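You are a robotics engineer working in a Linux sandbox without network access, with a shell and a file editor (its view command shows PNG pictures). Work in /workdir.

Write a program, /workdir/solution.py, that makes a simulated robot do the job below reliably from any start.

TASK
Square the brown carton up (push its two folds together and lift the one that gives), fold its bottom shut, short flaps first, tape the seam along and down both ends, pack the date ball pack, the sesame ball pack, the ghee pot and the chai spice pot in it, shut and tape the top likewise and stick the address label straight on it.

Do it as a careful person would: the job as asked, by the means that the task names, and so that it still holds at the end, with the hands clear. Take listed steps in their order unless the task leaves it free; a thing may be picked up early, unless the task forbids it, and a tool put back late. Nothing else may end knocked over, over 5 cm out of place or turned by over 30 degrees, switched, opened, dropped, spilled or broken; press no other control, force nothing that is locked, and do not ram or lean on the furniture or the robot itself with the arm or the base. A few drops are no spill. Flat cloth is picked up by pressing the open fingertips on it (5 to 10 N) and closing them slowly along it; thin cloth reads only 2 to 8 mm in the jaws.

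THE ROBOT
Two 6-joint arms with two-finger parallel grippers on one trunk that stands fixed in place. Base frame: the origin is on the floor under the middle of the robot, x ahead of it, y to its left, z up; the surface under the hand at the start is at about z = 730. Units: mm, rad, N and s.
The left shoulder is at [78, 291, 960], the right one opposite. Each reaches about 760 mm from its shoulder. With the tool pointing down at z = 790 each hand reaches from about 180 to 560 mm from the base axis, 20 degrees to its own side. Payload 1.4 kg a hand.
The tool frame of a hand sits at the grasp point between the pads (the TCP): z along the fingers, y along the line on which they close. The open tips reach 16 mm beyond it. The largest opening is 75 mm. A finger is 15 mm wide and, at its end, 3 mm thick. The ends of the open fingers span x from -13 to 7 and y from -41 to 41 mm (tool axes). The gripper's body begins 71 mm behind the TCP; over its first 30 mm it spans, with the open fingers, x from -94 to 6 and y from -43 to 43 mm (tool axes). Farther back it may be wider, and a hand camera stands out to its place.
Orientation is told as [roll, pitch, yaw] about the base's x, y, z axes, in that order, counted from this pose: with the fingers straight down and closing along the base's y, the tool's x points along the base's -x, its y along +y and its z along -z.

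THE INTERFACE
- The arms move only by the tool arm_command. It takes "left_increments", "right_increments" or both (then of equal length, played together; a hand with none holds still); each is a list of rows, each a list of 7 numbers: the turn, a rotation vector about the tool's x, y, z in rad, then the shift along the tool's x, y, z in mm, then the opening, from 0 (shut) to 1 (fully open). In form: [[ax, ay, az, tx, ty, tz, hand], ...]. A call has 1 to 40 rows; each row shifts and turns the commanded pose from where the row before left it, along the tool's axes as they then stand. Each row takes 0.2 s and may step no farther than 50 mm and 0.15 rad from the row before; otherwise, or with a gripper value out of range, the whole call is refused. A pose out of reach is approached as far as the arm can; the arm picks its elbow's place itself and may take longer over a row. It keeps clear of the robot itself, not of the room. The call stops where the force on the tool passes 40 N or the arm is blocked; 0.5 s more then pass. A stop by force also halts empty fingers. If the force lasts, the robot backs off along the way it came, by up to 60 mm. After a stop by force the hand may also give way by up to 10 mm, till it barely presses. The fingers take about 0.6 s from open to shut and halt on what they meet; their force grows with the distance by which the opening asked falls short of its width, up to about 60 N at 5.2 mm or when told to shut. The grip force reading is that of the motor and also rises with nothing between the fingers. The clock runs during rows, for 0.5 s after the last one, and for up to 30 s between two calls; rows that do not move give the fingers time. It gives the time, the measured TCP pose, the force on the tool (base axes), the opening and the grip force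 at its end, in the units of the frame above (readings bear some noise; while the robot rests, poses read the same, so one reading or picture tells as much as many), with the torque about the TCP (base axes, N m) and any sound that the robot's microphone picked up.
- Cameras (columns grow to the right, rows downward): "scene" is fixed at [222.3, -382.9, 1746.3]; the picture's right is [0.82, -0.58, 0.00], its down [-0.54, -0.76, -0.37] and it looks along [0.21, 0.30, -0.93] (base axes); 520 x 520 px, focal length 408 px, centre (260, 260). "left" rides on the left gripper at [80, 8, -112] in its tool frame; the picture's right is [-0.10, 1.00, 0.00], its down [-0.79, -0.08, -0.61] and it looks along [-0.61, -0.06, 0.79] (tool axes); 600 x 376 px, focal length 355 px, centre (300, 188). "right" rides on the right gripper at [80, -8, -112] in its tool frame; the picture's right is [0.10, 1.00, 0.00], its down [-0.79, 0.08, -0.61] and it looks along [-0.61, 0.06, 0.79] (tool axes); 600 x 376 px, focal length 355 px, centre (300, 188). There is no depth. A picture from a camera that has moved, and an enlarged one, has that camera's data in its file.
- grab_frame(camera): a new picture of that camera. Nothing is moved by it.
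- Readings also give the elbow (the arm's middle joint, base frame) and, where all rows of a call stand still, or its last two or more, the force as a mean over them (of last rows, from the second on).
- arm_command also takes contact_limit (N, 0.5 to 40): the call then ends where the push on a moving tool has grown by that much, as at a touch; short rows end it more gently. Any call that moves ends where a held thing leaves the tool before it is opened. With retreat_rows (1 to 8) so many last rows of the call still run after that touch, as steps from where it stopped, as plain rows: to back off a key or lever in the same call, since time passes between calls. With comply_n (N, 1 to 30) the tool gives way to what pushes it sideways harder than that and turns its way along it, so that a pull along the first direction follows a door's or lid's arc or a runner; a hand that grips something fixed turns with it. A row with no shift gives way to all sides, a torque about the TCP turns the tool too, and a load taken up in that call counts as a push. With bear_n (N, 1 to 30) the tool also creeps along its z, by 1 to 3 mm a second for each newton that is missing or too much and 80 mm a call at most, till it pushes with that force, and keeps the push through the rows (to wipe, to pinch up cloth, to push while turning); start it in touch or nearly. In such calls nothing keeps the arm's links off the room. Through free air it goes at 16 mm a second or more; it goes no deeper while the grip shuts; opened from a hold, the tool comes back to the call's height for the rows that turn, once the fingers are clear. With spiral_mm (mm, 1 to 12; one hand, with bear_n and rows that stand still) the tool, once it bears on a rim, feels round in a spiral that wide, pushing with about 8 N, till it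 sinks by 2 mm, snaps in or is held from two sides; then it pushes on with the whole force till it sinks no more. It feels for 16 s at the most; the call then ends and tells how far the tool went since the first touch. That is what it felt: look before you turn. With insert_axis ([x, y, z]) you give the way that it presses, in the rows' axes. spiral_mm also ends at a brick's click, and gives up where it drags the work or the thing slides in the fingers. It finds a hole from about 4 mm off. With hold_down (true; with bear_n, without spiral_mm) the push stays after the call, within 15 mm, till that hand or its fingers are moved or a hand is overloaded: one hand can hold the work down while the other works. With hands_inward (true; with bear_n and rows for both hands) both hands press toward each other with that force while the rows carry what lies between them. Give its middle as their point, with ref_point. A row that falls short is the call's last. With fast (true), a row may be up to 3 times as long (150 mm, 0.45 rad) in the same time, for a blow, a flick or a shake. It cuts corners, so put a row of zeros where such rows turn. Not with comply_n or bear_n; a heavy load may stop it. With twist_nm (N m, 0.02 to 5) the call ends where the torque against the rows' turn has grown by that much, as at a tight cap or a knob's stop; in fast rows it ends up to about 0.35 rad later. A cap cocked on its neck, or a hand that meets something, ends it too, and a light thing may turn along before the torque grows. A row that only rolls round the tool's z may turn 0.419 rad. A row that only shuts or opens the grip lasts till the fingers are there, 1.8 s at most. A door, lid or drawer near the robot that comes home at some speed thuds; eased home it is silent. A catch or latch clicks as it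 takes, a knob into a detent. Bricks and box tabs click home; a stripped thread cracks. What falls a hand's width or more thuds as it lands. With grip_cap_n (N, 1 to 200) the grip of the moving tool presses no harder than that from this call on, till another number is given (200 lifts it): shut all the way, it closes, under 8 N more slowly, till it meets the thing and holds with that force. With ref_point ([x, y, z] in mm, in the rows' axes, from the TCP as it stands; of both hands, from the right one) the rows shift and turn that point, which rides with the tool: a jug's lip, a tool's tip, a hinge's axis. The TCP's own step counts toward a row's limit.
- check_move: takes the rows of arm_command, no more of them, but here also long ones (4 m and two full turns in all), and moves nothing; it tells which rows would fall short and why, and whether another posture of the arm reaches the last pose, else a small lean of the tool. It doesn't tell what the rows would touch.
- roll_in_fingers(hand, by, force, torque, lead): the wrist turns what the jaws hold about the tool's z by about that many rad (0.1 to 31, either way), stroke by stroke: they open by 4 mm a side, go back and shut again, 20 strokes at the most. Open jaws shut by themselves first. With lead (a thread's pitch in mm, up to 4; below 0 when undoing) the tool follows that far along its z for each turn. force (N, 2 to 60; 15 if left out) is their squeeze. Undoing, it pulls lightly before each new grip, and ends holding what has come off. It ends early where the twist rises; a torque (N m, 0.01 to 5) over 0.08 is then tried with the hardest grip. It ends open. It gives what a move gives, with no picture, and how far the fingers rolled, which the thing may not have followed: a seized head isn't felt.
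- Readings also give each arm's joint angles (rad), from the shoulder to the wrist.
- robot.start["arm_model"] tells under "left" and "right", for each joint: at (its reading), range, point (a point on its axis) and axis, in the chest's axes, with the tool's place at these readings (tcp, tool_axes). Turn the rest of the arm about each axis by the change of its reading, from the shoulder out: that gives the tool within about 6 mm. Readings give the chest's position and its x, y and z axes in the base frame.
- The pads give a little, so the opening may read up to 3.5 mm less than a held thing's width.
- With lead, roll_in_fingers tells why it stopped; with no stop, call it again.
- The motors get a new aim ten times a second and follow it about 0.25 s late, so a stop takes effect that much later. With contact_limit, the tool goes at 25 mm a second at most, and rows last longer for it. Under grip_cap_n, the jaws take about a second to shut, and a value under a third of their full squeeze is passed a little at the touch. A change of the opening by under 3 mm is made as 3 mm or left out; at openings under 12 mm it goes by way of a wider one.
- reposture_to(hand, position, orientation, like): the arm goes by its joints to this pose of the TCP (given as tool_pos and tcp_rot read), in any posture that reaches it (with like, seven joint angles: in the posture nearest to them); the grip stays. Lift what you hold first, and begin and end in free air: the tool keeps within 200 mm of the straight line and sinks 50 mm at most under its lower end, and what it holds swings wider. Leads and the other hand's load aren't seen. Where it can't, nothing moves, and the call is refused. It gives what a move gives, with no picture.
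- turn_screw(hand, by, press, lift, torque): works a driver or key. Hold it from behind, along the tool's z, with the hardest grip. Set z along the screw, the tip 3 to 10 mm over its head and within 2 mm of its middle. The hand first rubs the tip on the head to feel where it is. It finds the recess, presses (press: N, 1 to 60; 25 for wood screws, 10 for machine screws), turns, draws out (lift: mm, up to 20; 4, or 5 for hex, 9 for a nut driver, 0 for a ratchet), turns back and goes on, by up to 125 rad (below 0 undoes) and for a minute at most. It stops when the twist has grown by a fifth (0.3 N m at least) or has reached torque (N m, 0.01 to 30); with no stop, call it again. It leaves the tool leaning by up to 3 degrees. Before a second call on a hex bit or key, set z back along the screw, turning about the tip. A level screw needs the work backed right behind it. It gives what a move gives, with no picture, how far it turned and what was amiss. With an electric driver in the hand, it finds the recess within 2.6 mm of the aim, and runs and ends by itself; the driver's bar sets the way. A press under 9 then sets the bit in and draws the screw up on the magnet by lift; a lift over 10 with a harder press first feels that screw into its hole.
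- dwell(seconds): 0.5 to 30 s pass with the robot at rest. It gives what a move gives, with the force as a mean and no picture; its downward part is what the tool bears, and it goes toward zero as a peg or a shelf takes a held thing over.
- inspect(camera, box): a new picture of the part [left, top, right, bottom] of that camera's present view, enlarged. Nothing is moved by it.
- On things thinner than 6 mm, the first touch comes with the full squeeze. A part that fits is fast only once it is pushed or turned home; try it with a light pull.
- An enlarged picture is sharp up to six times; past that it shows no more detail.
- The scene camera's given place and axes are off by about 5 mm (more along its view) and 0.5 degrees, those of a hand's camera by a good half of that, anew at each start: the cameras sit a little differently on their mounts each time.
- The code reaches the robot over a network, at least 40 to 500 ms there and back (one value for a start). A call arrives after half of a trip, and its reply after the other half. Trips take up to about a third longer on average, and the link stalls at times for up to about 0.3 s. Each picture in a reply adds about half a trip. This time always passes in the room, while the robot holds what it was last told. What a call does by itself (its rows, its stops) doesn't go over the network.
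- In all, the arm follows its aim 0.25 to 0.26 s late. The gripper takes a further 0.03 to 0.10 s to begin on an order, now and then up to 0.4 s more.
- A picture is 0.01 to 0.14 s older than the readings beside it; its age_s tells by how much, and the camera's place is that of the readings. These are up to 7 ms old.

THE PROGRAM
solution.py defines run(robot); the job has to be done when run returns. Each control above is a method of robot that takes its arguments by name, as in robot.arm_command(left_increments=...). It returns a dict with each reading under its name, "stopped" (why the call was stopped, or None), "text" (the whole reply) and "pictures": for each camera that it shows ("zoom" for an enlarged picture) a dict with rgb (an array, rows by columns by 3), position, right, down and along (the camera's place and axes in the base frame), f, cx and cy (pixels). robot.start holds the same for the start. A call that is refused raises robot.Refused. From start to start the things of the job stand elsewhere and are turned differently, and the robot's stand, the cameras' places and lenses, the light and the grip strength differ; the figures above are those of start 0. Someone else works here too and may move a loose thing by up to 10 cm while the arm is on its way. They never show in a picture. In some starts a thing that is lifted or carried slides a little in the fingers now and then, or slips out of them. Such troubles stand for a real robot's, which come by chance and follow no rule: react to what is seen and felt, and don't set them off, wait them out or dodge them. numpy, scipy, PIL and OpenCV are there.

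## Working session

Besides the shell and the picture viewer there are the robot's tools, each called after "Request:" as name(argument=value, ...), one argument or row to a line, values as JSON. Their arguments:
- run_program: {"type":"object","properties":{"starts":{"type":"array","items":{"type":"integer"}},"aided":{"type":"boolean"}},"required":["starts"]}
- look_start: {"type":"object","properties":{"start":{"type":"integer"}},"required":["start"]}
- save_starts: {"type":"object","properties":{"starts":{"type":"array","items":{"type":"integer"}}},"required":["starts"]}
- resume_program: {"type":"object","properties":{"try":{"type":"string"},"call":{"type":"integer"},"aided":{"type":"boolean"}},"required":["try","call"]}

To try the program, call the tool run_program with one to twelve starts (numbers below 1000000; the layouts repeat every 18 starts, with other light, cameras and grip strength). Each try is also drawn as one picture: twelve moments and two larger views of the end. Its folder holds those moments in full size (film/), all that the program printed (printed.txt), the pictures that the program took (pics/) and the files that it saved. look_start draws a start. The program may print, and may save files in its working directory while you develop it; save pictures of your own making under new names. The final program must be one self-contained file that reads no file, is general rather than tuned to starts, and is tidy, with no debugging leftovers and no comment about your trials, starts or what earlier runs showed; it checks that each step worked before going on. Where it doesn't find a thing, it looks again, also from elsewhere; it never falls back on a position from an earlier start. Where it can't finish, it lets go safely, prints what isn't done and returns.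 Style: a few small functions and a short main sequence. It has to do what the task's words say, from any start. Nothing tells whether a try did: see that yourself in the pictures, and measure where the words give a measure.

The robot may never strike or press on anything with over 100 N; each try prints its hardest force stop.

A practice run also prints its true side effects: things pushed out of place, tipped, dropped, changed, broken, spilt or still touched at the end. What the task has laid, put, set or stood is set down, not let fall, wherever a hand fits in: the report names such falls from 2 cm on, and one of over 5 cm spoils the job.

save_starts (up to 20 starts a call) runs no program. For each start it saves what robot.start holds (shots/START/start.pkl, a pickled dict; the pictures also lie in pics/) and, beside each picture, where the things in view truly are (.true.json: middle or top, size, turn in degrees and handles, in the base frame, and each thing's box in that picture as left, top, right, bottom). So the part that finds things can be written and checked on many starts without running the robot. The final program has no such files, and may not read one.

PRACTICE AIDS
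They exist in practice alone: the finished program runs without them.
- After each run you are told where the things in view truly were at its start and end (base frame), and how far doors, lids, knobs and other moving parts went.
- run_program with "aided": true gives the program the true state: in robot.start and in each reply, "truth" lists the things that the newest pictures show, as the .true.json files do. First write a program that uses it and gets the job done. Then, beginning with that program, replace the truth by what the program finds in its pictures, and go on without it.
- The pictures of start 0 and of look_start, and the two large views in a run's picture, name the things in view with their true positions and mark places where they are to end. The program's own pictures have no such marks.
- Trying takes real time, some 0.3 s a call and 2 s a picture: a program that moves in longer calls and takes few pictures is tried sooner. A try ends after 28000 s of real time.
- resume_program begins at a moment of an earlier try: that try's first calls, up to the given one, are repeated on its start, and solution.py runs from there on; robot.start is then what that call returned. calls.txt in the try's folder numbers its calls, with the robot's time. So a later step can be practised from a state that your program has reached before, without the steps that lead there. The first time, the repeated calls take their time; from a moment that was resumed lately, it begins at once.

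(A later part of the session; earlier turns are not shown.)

Request:
run_program(
  starts=[0,3,4,5,9,12,15,16],
  aided=true,
)

```text
start 0: the program ran to its end; ended at 846 s after 381 calls; force stops 0; side effects: post carton back is still touched; picture: runs/095_start0/film.png
truly, at the start (base frame, mm): brown carton middle [407.0, -113.0, 732.0], turned -91.0 degrees; date ball pack middle [558.0, 227.0, 761.0], turned -75.0 degrees; brown carton inside top [362.0, -112.0, 808.0], turned -91.0 degrees; sesame ball pack middle [476.0, 205.0, 761.0], turned -75.0 degrees; ghee pot middle [373.0, 224.0, 763.0], turned -75.0 degrees; chai spice pot middle [396.0, 137.0, 761.0], turned -75.0 degrees; address label middle [694.0, -15.0, 805.0], turned -72.0 degrees; brown carton left bottom flap middle [323.0, -77.0, 738.0], turned to 0.0 degrees (shut 90.0, open 0.0); brown carton front bottom flap middle [318.0, -112.0, 732.0], turned to 0.0 degrees (shut 90.0, open 0.0); brown carton left wall middle [408.0, -78.0, 738.0], turned to 2.0 degrees (shut 90.0, open 0.0); brown carton back bottom flap middle [316.0, -262.0, 741.0], turned to 0.0 degrees (shut 90.0, open 0.0); brown carton back wall middle [405.0, -263.0, 741.0], turned to 178.0 degrees (shut 90.0, open 0.0); brown carton left top flap middle [493.0, -79.0, 738.0], turned to 0.0 degrees (shut 90.0, open 0.0); brown carton front top flap middle [496.0, -115.0, 732.0], turned to 0.0 degrees (shut 90.0, open 0.0); order board middle [461.0, 201.0, 736.0], turned -75.0 degrees; brown carton back top flap middle [493.0, -265.0, 741.0], turned to 0.0 degrees (shut 90.0, open 0.0)
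truly, at the end (base frame, mm): brown carton middle [452.0, -217.0, 732.0], turned -71.0 degrees; date ball pack middle [558.0, 227.0, 761.0], turned -75.0 degrees; sesame ball pack middle [476.0, 205.0, 761.0], turned -75.0 degrees; ghee pot middle [373.0, 224.0, 763.0], turned -75.0 degrees; chai spice pot middle [396.0, 137.0, 761.0], turned -75.0 degrees; address label middle [694.0, -15.0, 805.0], turned -72.0 degrees; brown carton right bottom flap middle [409.0, -353.0, 808.0], turned to 0.0 degrees (shut 90.0, open 0.0); brown carton back wall middle [453.0, -223.0, 885.0], turned to 92.2 degrees (shut 90.0, open 0.0); red tape gun middle [374.0, -495.0, 759.0], turned 21.0 degrees; brown carton left wall middle [416.0, -114.0, 809.0], turned to 87.8 degrees (shut 90.0, open 0.0); brown carton back bottom flap middle [369.0, -252.0, 886.0], turned to -1.1 degrees (shut 90.0, open 0.0); brown carton back top flap middle [537.0, -193.0, 885.0], turned to -0.1 degrees (shut 90.0, open 0.0); brown carton right wall middle [489.0, -326.0, 809.0], turned to 87.8 degrees (shut 90.0, open 0.0); brown carton left bottom flap middle [348.0, -160.0, 808.0], turned to 32.6 degrees (shut 90.0, open 0.0); brown carton left top flap middle [496.0, -87.0, 809.0], turned to 0.9 degrees (shut 90.0, open 0.0); brown carton front bottom flap middle [368.0, -246.0, 732.0], turned to 0.2 degrees (shut 90.0, open 0.0)
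truly, parts that move: brown carton left bottom flap turns from 90 (shut) to 0 (open) degrees: 0 at the start, 0 to 60.2 on the way, 32.6 at the end; brown carton front bottom flap turns from 90 (shut) to 0 (open) degrees: 0 at the start, 0 to 0.9 on the way, 0.2 at the end; brown carton left wall turns from 90 (shut) to 0 (open) degrees: 2 at the start, 2 to 135 on the way, 87.8 at the end; brown carton back bottom flap turns from 90 (shut) to 0 (open) degrees: 0 at the start, -6.1 to 0 on the way, -1.1 at the end; brown carton back wall turns from 90 (shut) to 0 (open) degrees: 178 at the start, 45 to 178 on the way, 92.2 at the end; brown carton left top flap turns from 90 (shut) to 0 (open) degrees: 0 at the start, 0 to 4 on the way, 0.9 at the end; brown carton front top flap turns from 90 (shut) to 0 (open) degrees: 0 at the start, 0 to 1.3 on the way, 1.2 at the end; brown carton back top flap turns from 90 (shut) to 0 (open) degrees: 0 at the start, -0.2 to 0 on the way, -0.1 at the end
  FAILED #2 @126 it does not stay square ['square:1195']
  FAILED #2 @170 the fold slips from the fingers ['square:1190', 'push_open:1181', 'lead_fold:1153']
  FAILED #6 @260 the finger has missed the flap ['crease_short_flap:1381']
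  FAILED #7 @335 a hand is held up ['crease_short_flap:1375', 'follow:792']
  FAILED #7 @361 a hand is held up ['crease_short_flap:1375', 'follow:792']
  FAILED #7 @380 a hand is held up ['crease_short_flap:1375', 'follow:792']

start 3: the program ran to its end; ended at 2685 s after 1319 calls; force stops 0; side effects: none; picture: runs/095_start3/film.png
truly, at the start (base frame, mm): brown carton middle [362.0, -220.0, 732.0], turned -112.0 degrees; date ball pack middle [320.0, 30.0, 761.0], turned -167.0 degrees; sesame ball pack middle [301.0, 113.0, 761.0], turned -167.0 degrees; ghee pot middle [324.0, 216.0, 763.0], turned -167.0 degrees; chai spice pot middle [236.0, 196.0, 761.0], turned -167.0 degrees; address label middle [545.0, -45.0, 805.0], turned -102.0 degrees; brown carton left wall middle [375.0, -188.0, 738.0], turned to 2.0 degrees (shut 90.0, open 0.0); brown carton left top flap middle [454.0, -219.0, 738.0], turned to 0.0 degrees (shut 90.0, open 0.0); order board middle [297.0, 128.0, 736.0], turned -167.0 degrees; brown carton front top flap middle [445.0, -253.0, 732.0], turned to 0.0 degrees (shut 90.0, open 0.0); brown carton left bottom flap middle [297.0, -156.0, 738.0], turned to 0.0 degrees (shut 90.0, open 0.0); brown carton front bottom flap middle [280.0, -187.0, 732.0], turned to 0.0 degrees (shut 90.0, open 0.0); brown carton back wall middle [306.0, -359.0, 741.0], turned to 178.0 degrees (shut 90.0, open 0.0); brown carton back top flap middle [389.0, -393.0, 741.0], turned to 0.0 degrees (shut 90.0, open 0.0); brown carton back bottom flap middle [224.0, -326.0, 741.0], turned to 0.0 degrees (shut 90.0, open 0.0); label feeder middle [570.0, -51.0, 767.0], turned -102.0 degrees
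truly, at the end (base frame, mm): brown carton middle [490.0, -148.0, 782.0], turned -52.0 degrees; address label middle [453.0, -175.0, 835.0], turned -142.0 degrees; order board middle [297.0, 128.0, 736.0], turned -167.0 degrees
truly, parts that move: brown carton left wall turns from 90 (shut) to 0 (open) degrees: 2 at the start, 2 to 135 on the way, 87.4 at the end; brown carton left top flap turns from 90 (shut) to 0 (open) degrees: 0 at the start, 0 to 104.1 on the way, 89.8 at the end; brown carton front top flap turns from 90 (shut) to 0 (open) degrees: 0 at the start, 0 to 90.3 on the way, 90.1 at the end; brown carton left bottom flap turns from 90 (shut) to 0 (open) degrees: 0 at the start, 0 to 103 on the way, 89.7 at the end; brown carton front bottom flap turns from 90 (shut) to 0 (open) degrees: 0 at the start, -5 to 90.6 on the way, 90 at the end; brown carton back wall turns from 90 (shut) to 0 (open) degrees: 178 at the start, 45 to 178 on the way, 92.6 at the end; brown carton back top flap turns from 90 (shut) to 0 (open) degrees: 0 at the start, -1.3 to 90.3 on the way, 89.7 at the end; brown carton back bottom flap turns from 90 (shut) to 0 (open) degrees: 0 at the start, -5.3 to 90.3 on the way, 90 at the end
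  FAILED #11 @630 it does not stand that way up ['turn_over:1308', 'stand:1300']
END 22 @ 1319

start 4: the program did not end by itself; ended at 1602 s after 912 calls; force stops 0; side effects: post gun is still touched; picture: runs/095_start4/film.png
truly, at the start (base frame, mm): brown carton middle [423.0, -140.0, 732.0], turned -67.0 degrees; date ball pack middle [316.0, 216.0, 761.0], turned 68.0 degrees; brown carton inside top [383.0, -157.0, 808.0], turned -67.0 degrees; sesame ball pack middle [395.0, 184.0, 761.0], turned 68.0 degrees; ghee pot middle [466.0, 106.0, 763.0], turned 68.0 degrees; chai spice pot middle [500.0, 190.0, 761.0], turned 68.0 degrees; address label middle [636.0, -29.0, 805.0], turned -90.0 degrees; brown carton left bottom flap middle [332.0, -141.0, 738.0], turned to 0.0 degrees (shut 90.0, open 0.0); brown carton front bottom flap middle [342.0, -175.0, 732.0], turned to 0.0 degrees (shut 90.0, open 0.0); brown carton left wall middle [409.0, -107.0, 738.0], turned to 2.0 degrees (shut 90.0, open 0.0); brown carton left top flap middle [487.0, -74.0, 738.0], turned to 0.0 degrees (shut 90.0, open 0.0); brown carton front top flap middle [505.0, -104.0, 732.0], turned to 0.0 degrees (shut 90.0, open 0.0); brown carton back bottom flap middle [401.0, -313.0, 741.0], turned to 0.0 degrees (shut 90.0, open 0.0); brown carton back wall middle [483.0, -277.0, 741.0], turned to 178.0 degrees (shut 90.0, open 0.0); brown carton back top flap middle [565.0, -242.0, 741.0], turned to 0.0 degrees (shut 90.0, open 0.0); order board middle [409.0, 178.0, 736.0], turned 68.0 degrees
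truly, at the end (base frame, mm): brown carton middle [500.0, -47.0, 782.0], turned -47.0 degrees; ghee pot middle [409.0, -109.0, 796.0], turned 89.0 degrees; address label middle [636.0, -29.0, 805.0], turned -90.0 degrees; red tape gun middle [477.0, -136.0, 995.0], turned -47.0 degrees; brown carton left top flap middle [397.0, -47.0, 829.0], turned to 90.0 degrees (shut 90.0, open 0.0); brown carton left wall middle [369.0, -21.0, 782.0], turned to 87.5 degrees (shut 90.0, open 0.0); brown carton front top flap middle [472.0, -73.0, 833.0], turned to 90.3 degrees (shut 90.0, open 0.0); brown carton back top flap middle [420.0, -131.0, 833.0], turned to 90.3 degrees (shut 90.0, open 0.0); brown carton back wall middle [392.0, -157.0, 782.0], turned to 92.5 degrees (shut 90.0, open 0.0); brown carton right top flap middle [496.0, -157.0, 824.0], turned to 97.6 degrees (shut 90.0, open 0.0); order board middle [409.0, 178.0, 736.0], turned 68.0 degrees; brown carton right wall middle [523.0, -184.0, 782.0], turned to 87.5 degrees (shut 90.0, open 0.0); label feeder middle [662.0, -29.0, 767.0], turned -90.0 degrees; carton leaflet middle [760.0, -328.0, 863.0], turned -91.0 degrees
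truly, parts that move: brown carton left bottom flap turns from 90 (shut) to 0 (open) degrees: 0 at the start, 0 to 102.1 on the way, 89.7 at the end; brown carton front bottom flap turns from 90 (shut) to 0 (open) degrees: 0 at the start, -3.5 to 90.6 on the way, 90 at the end; brown carton left wall turns from 90 (shut) to 0 (open) degrees: 2 at the start, 2 to 135 on the way, 87.5 at the end; brown carton left top flap turns from 90 (shut) to 0 (open) degrees: 0 at the start, 0 to 97.8 on the way, 90 at the end; brown carton front top flap turns from 90 (shut) to 0 (open) degrees: 0 at the start, 0 to 90.3 on the way, 90.3 at the end; brown carton back bottom flap turns from 90 (shut) to 0 (open) degrees: 0 at the start, -3.5 to 90.3 on the way, 90 at the end; brown carton back wall turns from 90 (shut) to 0 (open) degrees: 178 at the start, 45 to 178 on the way, 92.5 at the end; brown carton back top flap turns from 90 (shut) to 0 (open) degrees: 0 at the start, -2.1 to 90.5 on the way, 90.3 at the end

start 5: the program did not end by itself; ended at 948 s after 463 calls; force stops 0; side effects: post gun is still touched; picture: runs/095_start5/film.png
truly, at the start (base frame, mm): brown carton middle [472.0, -167.0, 732.0], turned -95.0 degrees; date ball pack middle [667.0, 157.0, 761.0], turned -115.0 degrees; brown carton inside top [427.0, -162.0, 808.0], turned -95.0 degrees; sesame ball pack middle [590.0, 194.0, 761.0], turned -115.0 degrees; ghee pot middle [523.0, 275.0, 763.0], turned -115.0 degrees; chai spice pot middle [485.0, 193.0, 761.0], turned -115.0 degrees; address label middle [744.0, -23.0, 805.0], turned -88.0 degrees; brown carton left bottom flap middle [390.0, -124.0, 738.0], turned to 0.0 degrees (shut 90.0, open 0.0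); brown carton front bottom flap middle [383.0, -158.0, 732.0], turned to 0.0 degrees (shut 90.0, open 0.0); brown carton left wall middle [475.0, -132.0, 738.0], turned to 2.0 degrees (shut 90.0, open 0.0); brown carton back bottom flap middle [369.0, -307.0, 741.0], turned to 0.0 degrees (shut 90.0, open 0.0); brown carton back wall middle [458.0, -316.0, 741.0], turned to 178.0 degrees (shut 90.0, open 0.0); brown carton left top flap middle [559.0, -140.0, 738.0], turned to 0.0 degrees (shut 90.0, open 0.0); brown carton front top flap middle [560.0, -175.0, 732.0], turned to 0.0 degrees (shut 90.0, open 0.0); brown carton back top flap middle [546.0, -324.0, 741.0], turned to 0.0 degrees (shut 90.0, open 0.0); carton leaflet middle [755.0, -334.0, 863.0], turned -89.0 degrees
truly, at the end (base frame, mm): brown carton middle [396.0, -170.0, 856.0], turned -40.0 degrees; date ball pack middle [667.0, 157.0, 761.0], turned -115.0 degrees; brown carton inside top [445.0, -112.0, 901.0], turned -40.0 degrees; sesame ball pack middle [590.0, 194.0, 761.0], turned -115.0 degrees; chai spice pot middle [485.0, 193.0, 761.0], turned -115.0 degrees; address label middle [744.0, -23.0, 805.0], turned -88.0 degrees; red tape gun middle [482.0, -142.0, 1069.0], turned -41.0 degrees; brown carton left bottom flap middle [391.0, -67.0, 903.0], turned to 90.0 degrees (shut 90.0, open 0.0); brown carton left wall middle [363.0, -41.0, 856.0], turned to 87.5 degrees (shut 90.0, open 0.0); brown carton front bottom flap middle [420.0, -141.0, 907.0], turned to 90.3 degrees (shut 90.0, open 0.0); brown carton back bottom flap middle [475.0, -87.0, 907.0], turned to 90.3 degrees (shut 90.0, open 0.0); brown carton back wall middle [500.0, -58.0, 856.0], turned to 92.5 degrees (shut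 90.0, open 0.0); brown carton left top flap middle [363.0, -41.0, 772.0], turned to 0.0 degrees (shut 90.0, open 0.0); brown carton right bottom flap middle [505.0, -161.0, 899.0], turned to 96.0 degrees (shut 90.0, open 0.0); brown carton front top flap middle [396.0, -169.0, 768.0], turned to 2.2 degrees (shut 90.0, open 0.0); brown carton right wall middle [533.0, -186.0, 856.0], turned to 87.5 degrees (shut 90.0, open 0.0)
truly, parts that move: brown carton left bottom flap turns from 90 (shut) to 0 (open) degrees: 0 at the start, 0 to 104 on the way, 90 at the end; brown carton front bottom flap turns from 90 (shut) to 0 (open) degrees: 0 at the start, -3.3 to 90.6 on the way, 90.3 at the end; brown carton left wall turns from 90 (shut) to 0 (open) degrees: 2 at the start, 2 to 135 on the way, 87.5 at the end; brown carton back bottom flap turns from 90 (shut) to 0 (open) degrees: 0 at the start, -4.1 to 90.3 on the way, 90.3 at the end; brown carton back wall turns from 90 (shut) to 0 (open) degrees: 178 at the start, 45 to 178 on the way, 92.5 at the end; brown carton left top flap turns from 90 (shut) to 0 (open) degrees: 0 at the start, 0 to 0 on the way, 0 at the end; brown carton front top flap turns from 90 (shut) to 0 (open) degrees: 0 at the start, 0 to 9.4 on the way, 2.2 at the end; brown carton back top flap turns from 90 (shut) to 0 (open) degrees: 0 at the start, -1.7 to 7.4 on the way, 0.5 at the end

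start 9: the program ran to its end; ended at 2299 s after 1218 calls; force stops 1, the hardest at 40 N; side effects: none; picture: runs/095_start9/film.png
truly, at the start (base frame, mm): brown carton middle [411.0, -243.0, 732.0], turned -75.0 degrees; date ball pack middle [329.0, 112.0, 761.0], turned 102.0 degrees; brown carton inside top [368.0, -255.0, 808.0], turned -75.0 degrees; sesame ball pack middle [412.0, 130.0, 761.0], turned 102.0 degrees; ghee pot middle [515.0, 107.0, 763.0], turned 102.0 degrees; chai spice pot middle [495.0, 195.0, 761.0], turned 102.0 degrees; address label middle [679.0, -27.0, 805.0], turned -90.0 degrees; brown carton left bottom flap middle [320.0, -232.0, 738.0], turned to 0.0 degrees (shut 90.0, open 0.0); brown carton left wall middle [402.0, -209.0, 738.0], turned to 2.0 degrees (shut 90.0, open 0.0); brown carton front bottom flap middle [325.0, -266.0, 732.0], turned to 0.0 degrees (shut 90.0, open 0.0); brown carton left top flap middle [484.0, -187.0, 738.0], turned to 0.0 degrees (shut 90.0, open 0.0); brown carton front top flap middle [497.0, -220.0, 732.0], turned to 0.0 degrees (shut 90.0, open 0.0); brown carton back bottom flap middle [365.0, -411.0, 741.0], turned to 0.0 degrees (shut 90.0, open 0.0); brown carton back wall middle [450.0, -388.0, 741.0], turned to 178.0 degrees (shut 90.0, open 0.0); order board middle [427.0, 134.0, 736.0], turned 102.0 degrees; brown carton right bottom flap middle [378.0, -444.0, 734.0], turned to -0.0 degrees (shut 90.0, open 0.0)
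truly, at the end (base frame, mm): brown carton middle [521.0, -38.0, 782.0], turned -40.0 degrees; address label middle [486.0, -72.0, 835.0], turned -130.0 degrees; order board middle [427.0, 134.0, 736.0], turned 102.0 degrees
truly, parts that move: brown carton left bottom flap turns from 90 (shut) to 0 (open) degrees: 0 at the start, 0 to 108.7 on the way, 89.7 at the end; brown carton left wall turns from 90 (shut) to 0 (open) degrees: 2 at the start, 2 to 135 on the way, 87.4 at the end; brown carton front bottom flap turns from 90 (shut) to 0 (open) degrees: 0 at the start, -4.7 to 90.6 on the way, 90 at the end; brown carton left top flap turns from 90 (shut) to 0 (open) degrees: 0 at the start, 0 to 97.8 on the way, 89.8 at the end; brown carton front top flap turns from 90 (shut) to 0 (open) degrees: 0 at the start, -1.8 to 90.3 on the way, 90.1 at the end; brown carton back bottom flap turns from 90 (shut) to 0 (open) degrees: 0 at the start, -3.1 to 90.3 on the way, 90 at the end; brown carton back wall turns from 90 (shut) to 0 (open) degrees: 178 at the start, 45 to 178 on the way, 92.6 at the end; brown carton right bottom flap turns from 90 (shut) to 0 (open) degrees: -0 at the start, -0 to 164.2 on the way, 89.7 at the end
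  FAILED #6 @240 the finger has missed the flap ['crease_short_flap:1381']
  FAILED #11 @591 a hand is held up ['turn_over:1308', 'stand:1295', 'lead:1239', 'follow:792']
  FAILED #15 @749 the ghee pot has slipped from the fingers ['pack:1723', 'grasp:1491', 'go:766', 'move:735', 'heed:751']
END 22 @ 1218

start 12: the program did not end by itself; ended at 904 s after 491 calls; force stops 0; side effects: post gun is still touched; picture: runs/095_start12/film.png
truly, at the start (base frame, mm): date ball pack middle [545.0, 310.0, 761.0], turned -17.0 degrees; brown carton inside top [459.0, -127.0, 808.0], turned -97.0 degrees; sesame ball pack middle [520.0, 229.0, 761.0], turned -17.0 degrees; ghee pot middle [448.0, 152.0, 763.0], turned -17.0 degrees; chai spice pot middle [534.0, 125.0, 761.0], turned -17.0 degrees; address label middle [716.0, 37.0, 805.0], turned -78.0 degrees; brown carton left bottom flap middle [423.0, -87.0, 738.0], turned to 0.0 degrees (shut 90.0, open 0.0); brown carton front bottom flap middle [415.0, -122.0, 732.0], turned to 0.0 degrees (shut 90.0, open 0.0); brown carton back bottom flap middle [396.0, -270.0, 741.0], turned to 0.0 degrees (shut 90.0, open 0.0); brown carton left wall middle [507.0, -98.0, 738.0], turned to 2.0 degrees (shut 90.0, open 0.0); brown carton back wall middle [484.0, -281.0, 741.0], turned to 178.0 degrees (shut 90.0, open 0.0); brown carton left top flap middle [591.0, -108.0, 738.0], turned to 0.0 degrees (shut 90.0, open 0.0); brown carton front top flap middle [591.0, -143.0, 732.0], turned to 0.0 degrees (shut 90.0, open 0.0); brown carton back top flap middle [573.0, -292.0, 741.0], turned to 0.0 degrees (shut 90.0, open 0.0); order board middle [515.0, 214.0, 736.0], turned -17.0 degrees
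truly, at the end (base frame, mm): brown carton middle [394.0, -160.0, 856.0], turned -45.0 degrees; date ball pack middle [545.0, 310.0, 761.0], turned -17.0 degrees; brown carton inside top [448.0, -106.0, 901.0], turned -45.0 degrees; sesame ball pack middle [520.0, 229.0, 761.0], turned -17.0 degrees; ghee pot middle [448.0, 152.0, 763.0], turned -17.0 degrees; chai spice pot middle [534.0, 125.0, 761.0], turned -17.0 degrees; address label middle [716.0, 37.0, 805.0], turned -78.0 degrees; red tape gun middle [485.0, -135.0, 1069.0], turned -44.0 degrees; brown carton left bottom flap middle [398.0, -57.0, 903.0], turned to 90.0 degrees (shut 90.0, open 0.0); brown carton left wall middle [372.0, -28.0, 856.0], turned to 87.4 degrees (shut 90.0, open 0.0); brown carton front bottom flap middle [421.0, -133.0, 907.0], turned to 90.3 degrees (shut 90.0, open 0.0); brown carton back bottom flap middle [480.0, -83.0, 907.0], turned to 90.3 degrees (shut 90.0, open 0.0); brown carton back wall middle [507.0, -56.0, 856.0], turned to 92.6 degrees (shut 90.0, open 0.0); brown carton left top flap middle [372.0, -28.0, 772.0], turned to 0.0 degrees (shut 90.0, open 0.0); brown carton right bottom flap middle [504.0, -159.0, 901.0], turned to 93.9 degrees (shut 90.0, open 0.0); brown carton back top flap middle [507.0, -56.0, 768.0], turned to 0.4 degrees (shut 90.0, open 0.0)
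truly, parts that move: brown carton left bottom flap turns from 90 (shut) to 0 (open) degrees: 0 at the start, 0 to 102.4 on the way, 90 at the end; brown carton front bottom flap turns from 90 (shut) to 0 (open) degrees: 0 at the start, -4.3 to 90.6 on the way, 90.3 at the end; brown carton back bottom flap turns from 90 (shut) to 0 (open) degrees: 0 at the start, -4.1 to 90.3 on the way, 90.3 at the end; brown carton left wall turns from 90 (shut) to 0 (open) degrees: 2 at the start, 2 to 135 on the way, 87.4 at the end; brown carton back wall turns from 90 (shut) to 0 (open) degrees: 178 at the start, 45 to 178 on the way, 92.6 at the end; brown carton left top flap turns from 90 (shut) to 0 (open) degrees: 0 at the start, 0 to 0 on the way, 0 at the end; brown carton front top flap turns from 90 (shut) to 0 (open) degrees: 0 at the start, 0 to 6.6 on the way, 1.5 at the end; brown carton back top flap turns from 90 (shut) to 0 (open) degrees: 0 at the start, -1.4 to 1.6 on the way, 0.4 at the end

start 15: the program did not end by itself; ended at 952 s after 477 calls; force stops 0; side effects: post gun is still touched; picture: runs/095_start15/film.png
truly, at the start (base frame, mm): date ball pack middle [400.0, 287.0, 761.0], turned 41.0 degrees; brown carton inside top [440.0, -116.0, 808.0], turned -89.0 degrees; sesame ball pack middle [455.0, 223.0, 761.0], turned 41.0 degrees; ghee pot middle [483.0, 121.0, 763.0], turned 41.0 degrees; chai spice pot middle [551.0, 180.0, 761.0], turned 41.0 degrees; address label middle [718.0, 19.0, 805.0], turned -75.0 degrees; brown carton left bottom flap middle [399.0, -82.0, 738.0], turned to 0.0 degrees (shut 90.0, open 0.0); brown carton front bottom flap middle [396.0, -117.0, 732.0], turned to 0.0 degrees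 (shut 90.0, open 0.0); brown carton back bottom flap middle [398.0, -267.0, 741.0], turned to 0.0 degrees (shut 90.0, open 0.0); brown carton left wall middle [484.0, -80.0, 738.0], turned to 2.0 degrees (shut 90.0, open 0.0); brown carton back wall middle [487.0, -265.0, 741.0], turned to 178.0 degrees (shut 90.0, open 0.0); brown carton left top flap middle [569.0, -79.0, 738.0], turned to 0.0 degrees (shut 90.0, open 0.0); brown carton front top flap middle [573.0, -114.0, 732.0], turned to 0.0 degrees (shut 90.0, open 0.0); brown carton back top flap middle [576.0, -264.0, 741.0], turned to 0.0 degrees (shut 90.0, open 0.0); order board middle [465.0, 211.0, 736.0], turned 41.0 degrees
truly, at the end (base frame, mm): brown carton middle [398.0, -165.0, 856.0], turned -43.0 degrees; date ball pack middle [400.0, 287.0, 761.0], turned 41.0 degrees; brown carton inside top [451.0, -108.0, 901.0], turned -43.0 degrees; sesame ball pack middle [455.0, 223.0, 761.0], turned 41.0 degrees; ghee pot middle [483.0, 121.0, 763.0], turned 41.0 degrees; chai spice pot middle [551.0, 180.0, 761.0], turned 41.0 degrees; address label middle [718.0, 19.0, 805.0], turned -75.0 degrees; red tape gun middle [487.0, -142.0, 1069.0], turned -44.0 degrees; brown carton left bottom flap middle [398.0, -61.0, 903.0], turned to 90.0 degrees (shut 90.0, open 0.0); brown carton left wall middle [371.0, -34.0, 856.0], turned to 87.4 degrees (shut 90.0, open 0.0); brown carton front bottom flap middle [424.0, -137.0, 907.0], turned to 90.3 degrees (shut 90.0, open 0.0); brown carton back bottom flap middle [482.0, -84.0, 907.0], turned to 90.3 degrees (shut 90.0, open 0.0); brown carton back wall middle [508.0, -56.0, 856.0], turned to 92.6 degrees (shut 90.0, open 0.0); brown carton left top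 flap middle [372.0, -35.0, 772.0], turned to 0.9 degrees (shut 90.0, open 0.0); brown carton right bottom flap middle [508.0, -160.0, 902.0], turned to 91.7 degrees (shut 90.0, open 0.0); brown carton right wall middle [535.0, -187.0, 856.0], turned to 87.4 degrees (shut 90.0, open 0.0)
truly, parts that move: brown carton left bottom flap turns from 90 (shut) to 0 (open) degrees: 0 at the start, 0 to 104.5 on the way, 90 at the end; brown carton front bottom flap turns from 90 (shut) to 0 (open) degrees: 0 at the start, -2.9 to 90.7 on the way, 90.3 at the end; brown carton back bottom flap turns from 90 (shut) to 0 (open) degrees: 0 at the start, -2.6 to 90.3 on the way, 90.3 at the end; brown carton left wall turns from 90 (shut) to 0 (open) degrees: 2 at the start, 2 to 135 on the way, 87.4 at the end; brown carton back wall turns from 90 (shut) to 0 (open) degrees: 178 at the start, 45 to 178 on the way, 92.6 at the end; brown carton left top flap turns from 90 (shut) to 0 (open) degrees: 0 at the start, 0 to 1.8 on the way, 0.9 at the end; brown carton front top flap turns from 90 (shut) to 0 (open) degrees: 0 at the start, -1.2 to 5.5 on the way, 1.3 at the end; brown carton back top flap turns from 90 (shut) to 0 (open) degrees: 0 at the start, -0.8 to 2.5 on the way, 1.7 at the end

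start 16: the program ran to its end; ended at 804 s after 371 calls; force stops 0; side effects: post carton back is still touched; picture: runs/095_start16/film.png
truly, at the start (base frame, mm): brown carton middle [393.0, -279.0, 732.0], turned -104.0 degrees; date ball pack middle [405.0, 150.0, 761.0], turned 22.0 degrees; brown carton inside top [350.0, -268.0, 808.0], turned -104.0 degrees; sesame ball pack middle [437.0, 71.0, 761.0], turned 22.0 degrees; ghee pot middle [432.0, -34.0, 763.0], turned 22.0 degrees; chai spice pot middle [515.0, 1.0, 761.0], turned 22.0 degrees; address label middle [634.0, -97.0, 805.0], turned -101.0 degrees; order board middle [443.0, 57.0, 736.0], turned 22.0 degrees; brown carton left bottom flap middle [319.0, -224.0, 738.0], turned to 0.0 degrees (shut 90.0, open 0.0); brown carton front bottom flap middle [307.0, -257.0, 732.0], turned to 0.0 degrees (shut 90.0, open 0.0); brown carton left wall middle [401.0, -245.0, 738.0], turned to 2.0 degrees (shut 90.0, open 0.0); brown carton back bottom flap middle [270.0, -403.0, 741.0], turned to 0.0 degrees (shut 90.0, open 0.0); brown carton left top flap middle [484.0, -265.0, 738.0], turned to 0.0 degrees (shut 90.0, open 0.0); brown carton back wall middle [357.0, -424.0, 741.0], turned to 178.0 degrees (shut 90.0, open 0.0); brown carton front top flap middle [479.0, -300.0, 732.0], turned to 0.0 degrees (shut 90.0, open 0.0); brown carton back top flap middle [443.0, -446.0, 741.0], turned to 0.0 degrees (shut 90.0, open 0.0)
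truly, at the end (base frame, mm): date ball pack middle [405.0, 156.0, 761.0], turned 22.0 degrees; sesame ball pack middle [437.0, 77.0, 761.0], turned 22.0 degrees; chai spice pot middle [514.0, 6.0, 761.0], turned 22.0 degrees; address label middle [634.0, -97.0, 805.0], turned -101.0 degrees; brown carton right bottom flap middle [338.0, -387.0, 809.0], turned to -0.0 degrees (shut 90.0, open 0.0); brown carton back wall middle [410.0, -272.0, 885.0], turned to 94.7 degrees (shut 90.0, open 0.0); brown carton back bottom flap middle [322.0, -282.0, 885.0], turned to 0.0 degrees (shut 90.0, open 0.0); brown carton back top flap middle [499.0, -261.0, 885.0], turned to 0.0 degrees (shut 90.0, open 0.0); brown carton right wall middle [422.0, -377.0, 808.0], turned to 85.3 degrees (shut 90.0, open 0.0); brown carton left bottom flap middle [323.0, -187.0, 807.0], turned to 37.9 degrees (shut 90.0, open 0.0); brown carton left top flap middle [481.0, -145.0, 808.0], turned to 1.0 degrees (shut 90.0, open 0.0); red tape gun middle [346.0, -582.0, 759.0], turned 19.0 degrees; brown carton front bottom flap middle [320.0, -270.0, 732.0], turned to -0.4 degrees (shut 90.0, open 0.0); brown carton right top flap middle [507.0, -367.0, 808.0], turned to -0.0 degrees (shut 90.0, open 0.0); label feeder middle [659.0, -102.0, 767.0], turned -101.0 degrees; order board middle [442.0, 64.0, 736.0], turned 22.0 degrees
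truly, parts that move: brown carton left bottom flap turns from 90 (shut) to 0 (open) degrees: 0 at the start, 0 to 75.7 on the way, 37.9 at the end; brown carton front bottom flap turns from 90 (shut) to 0 (open) degrees: 0 at the start, -2 to 0.1 on the way, -0.4 at the end; brown carton left wall turns from 90 (shut) to 0 (open) degrees: 2 at the start, 2 to 135 on the way, 85.3 at the end; brown carton back bottom flap turns from 90 (shut) to 0 (open) degrees: 0 at the start, 0 to 0 on the way, 0 at the end; brown carton left top flap turns from 90 (shut) to 0 (open) degrees: 0 at the start, 0 to 2.8 on the way, 1 at the end; brown carton back wall turns from 90 (shut) to 0 (open) degrees: 178 at the start, 45 to 178 on the way, 94.7 at the end; brown carton front top flap turns from 90 (shut) to 0 (open) degrees: 0 at the start, 0 to 0.4 on the way, 0.4 at the end; brown carton back top flap turns from 90 (shut) to 0 (open) degrees: 0 at the start, 0 to 0 on the way, 0 at the end
  FAILED #2 @162 it does not stay square ['square:1195']
  FAILED #7 @331 a hand is held up ['crease_short_flap:1375', 'follow:792']
  FAILED #7 @350 a hand is held up ['crease_short_flap:1375', 'follow:792']
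  FAILED #7 @370 a hand is held up ['crease_short_flap:1375', 'follow:792']
```

```bash
cd /workdir; ls runs | tail -20; wc -l src/*.py
```

```text
090_start9
091_start0
092_start14
093_start0
093_start1
093_start12
093_start13
093_start14
093_start15
093_start4
093_start9
094_start1
095_start0
095_start12
095_start15
095_start16
095_start3
095_start4
095_start5
095_start9
   369 src/a_core.py
   167 src/b_see.py
   150 src/c_things.py
   177 src/d_bot.py
   220 src/e_look.py
   236 src/f_square.py
   157 src/g_fold.py
   174 src/h_gun.py
    94 src/i_pack.py
    82 src/j_label.py
    52 src/k_main.py
   250 src/z_dev.py
  2128 total
```

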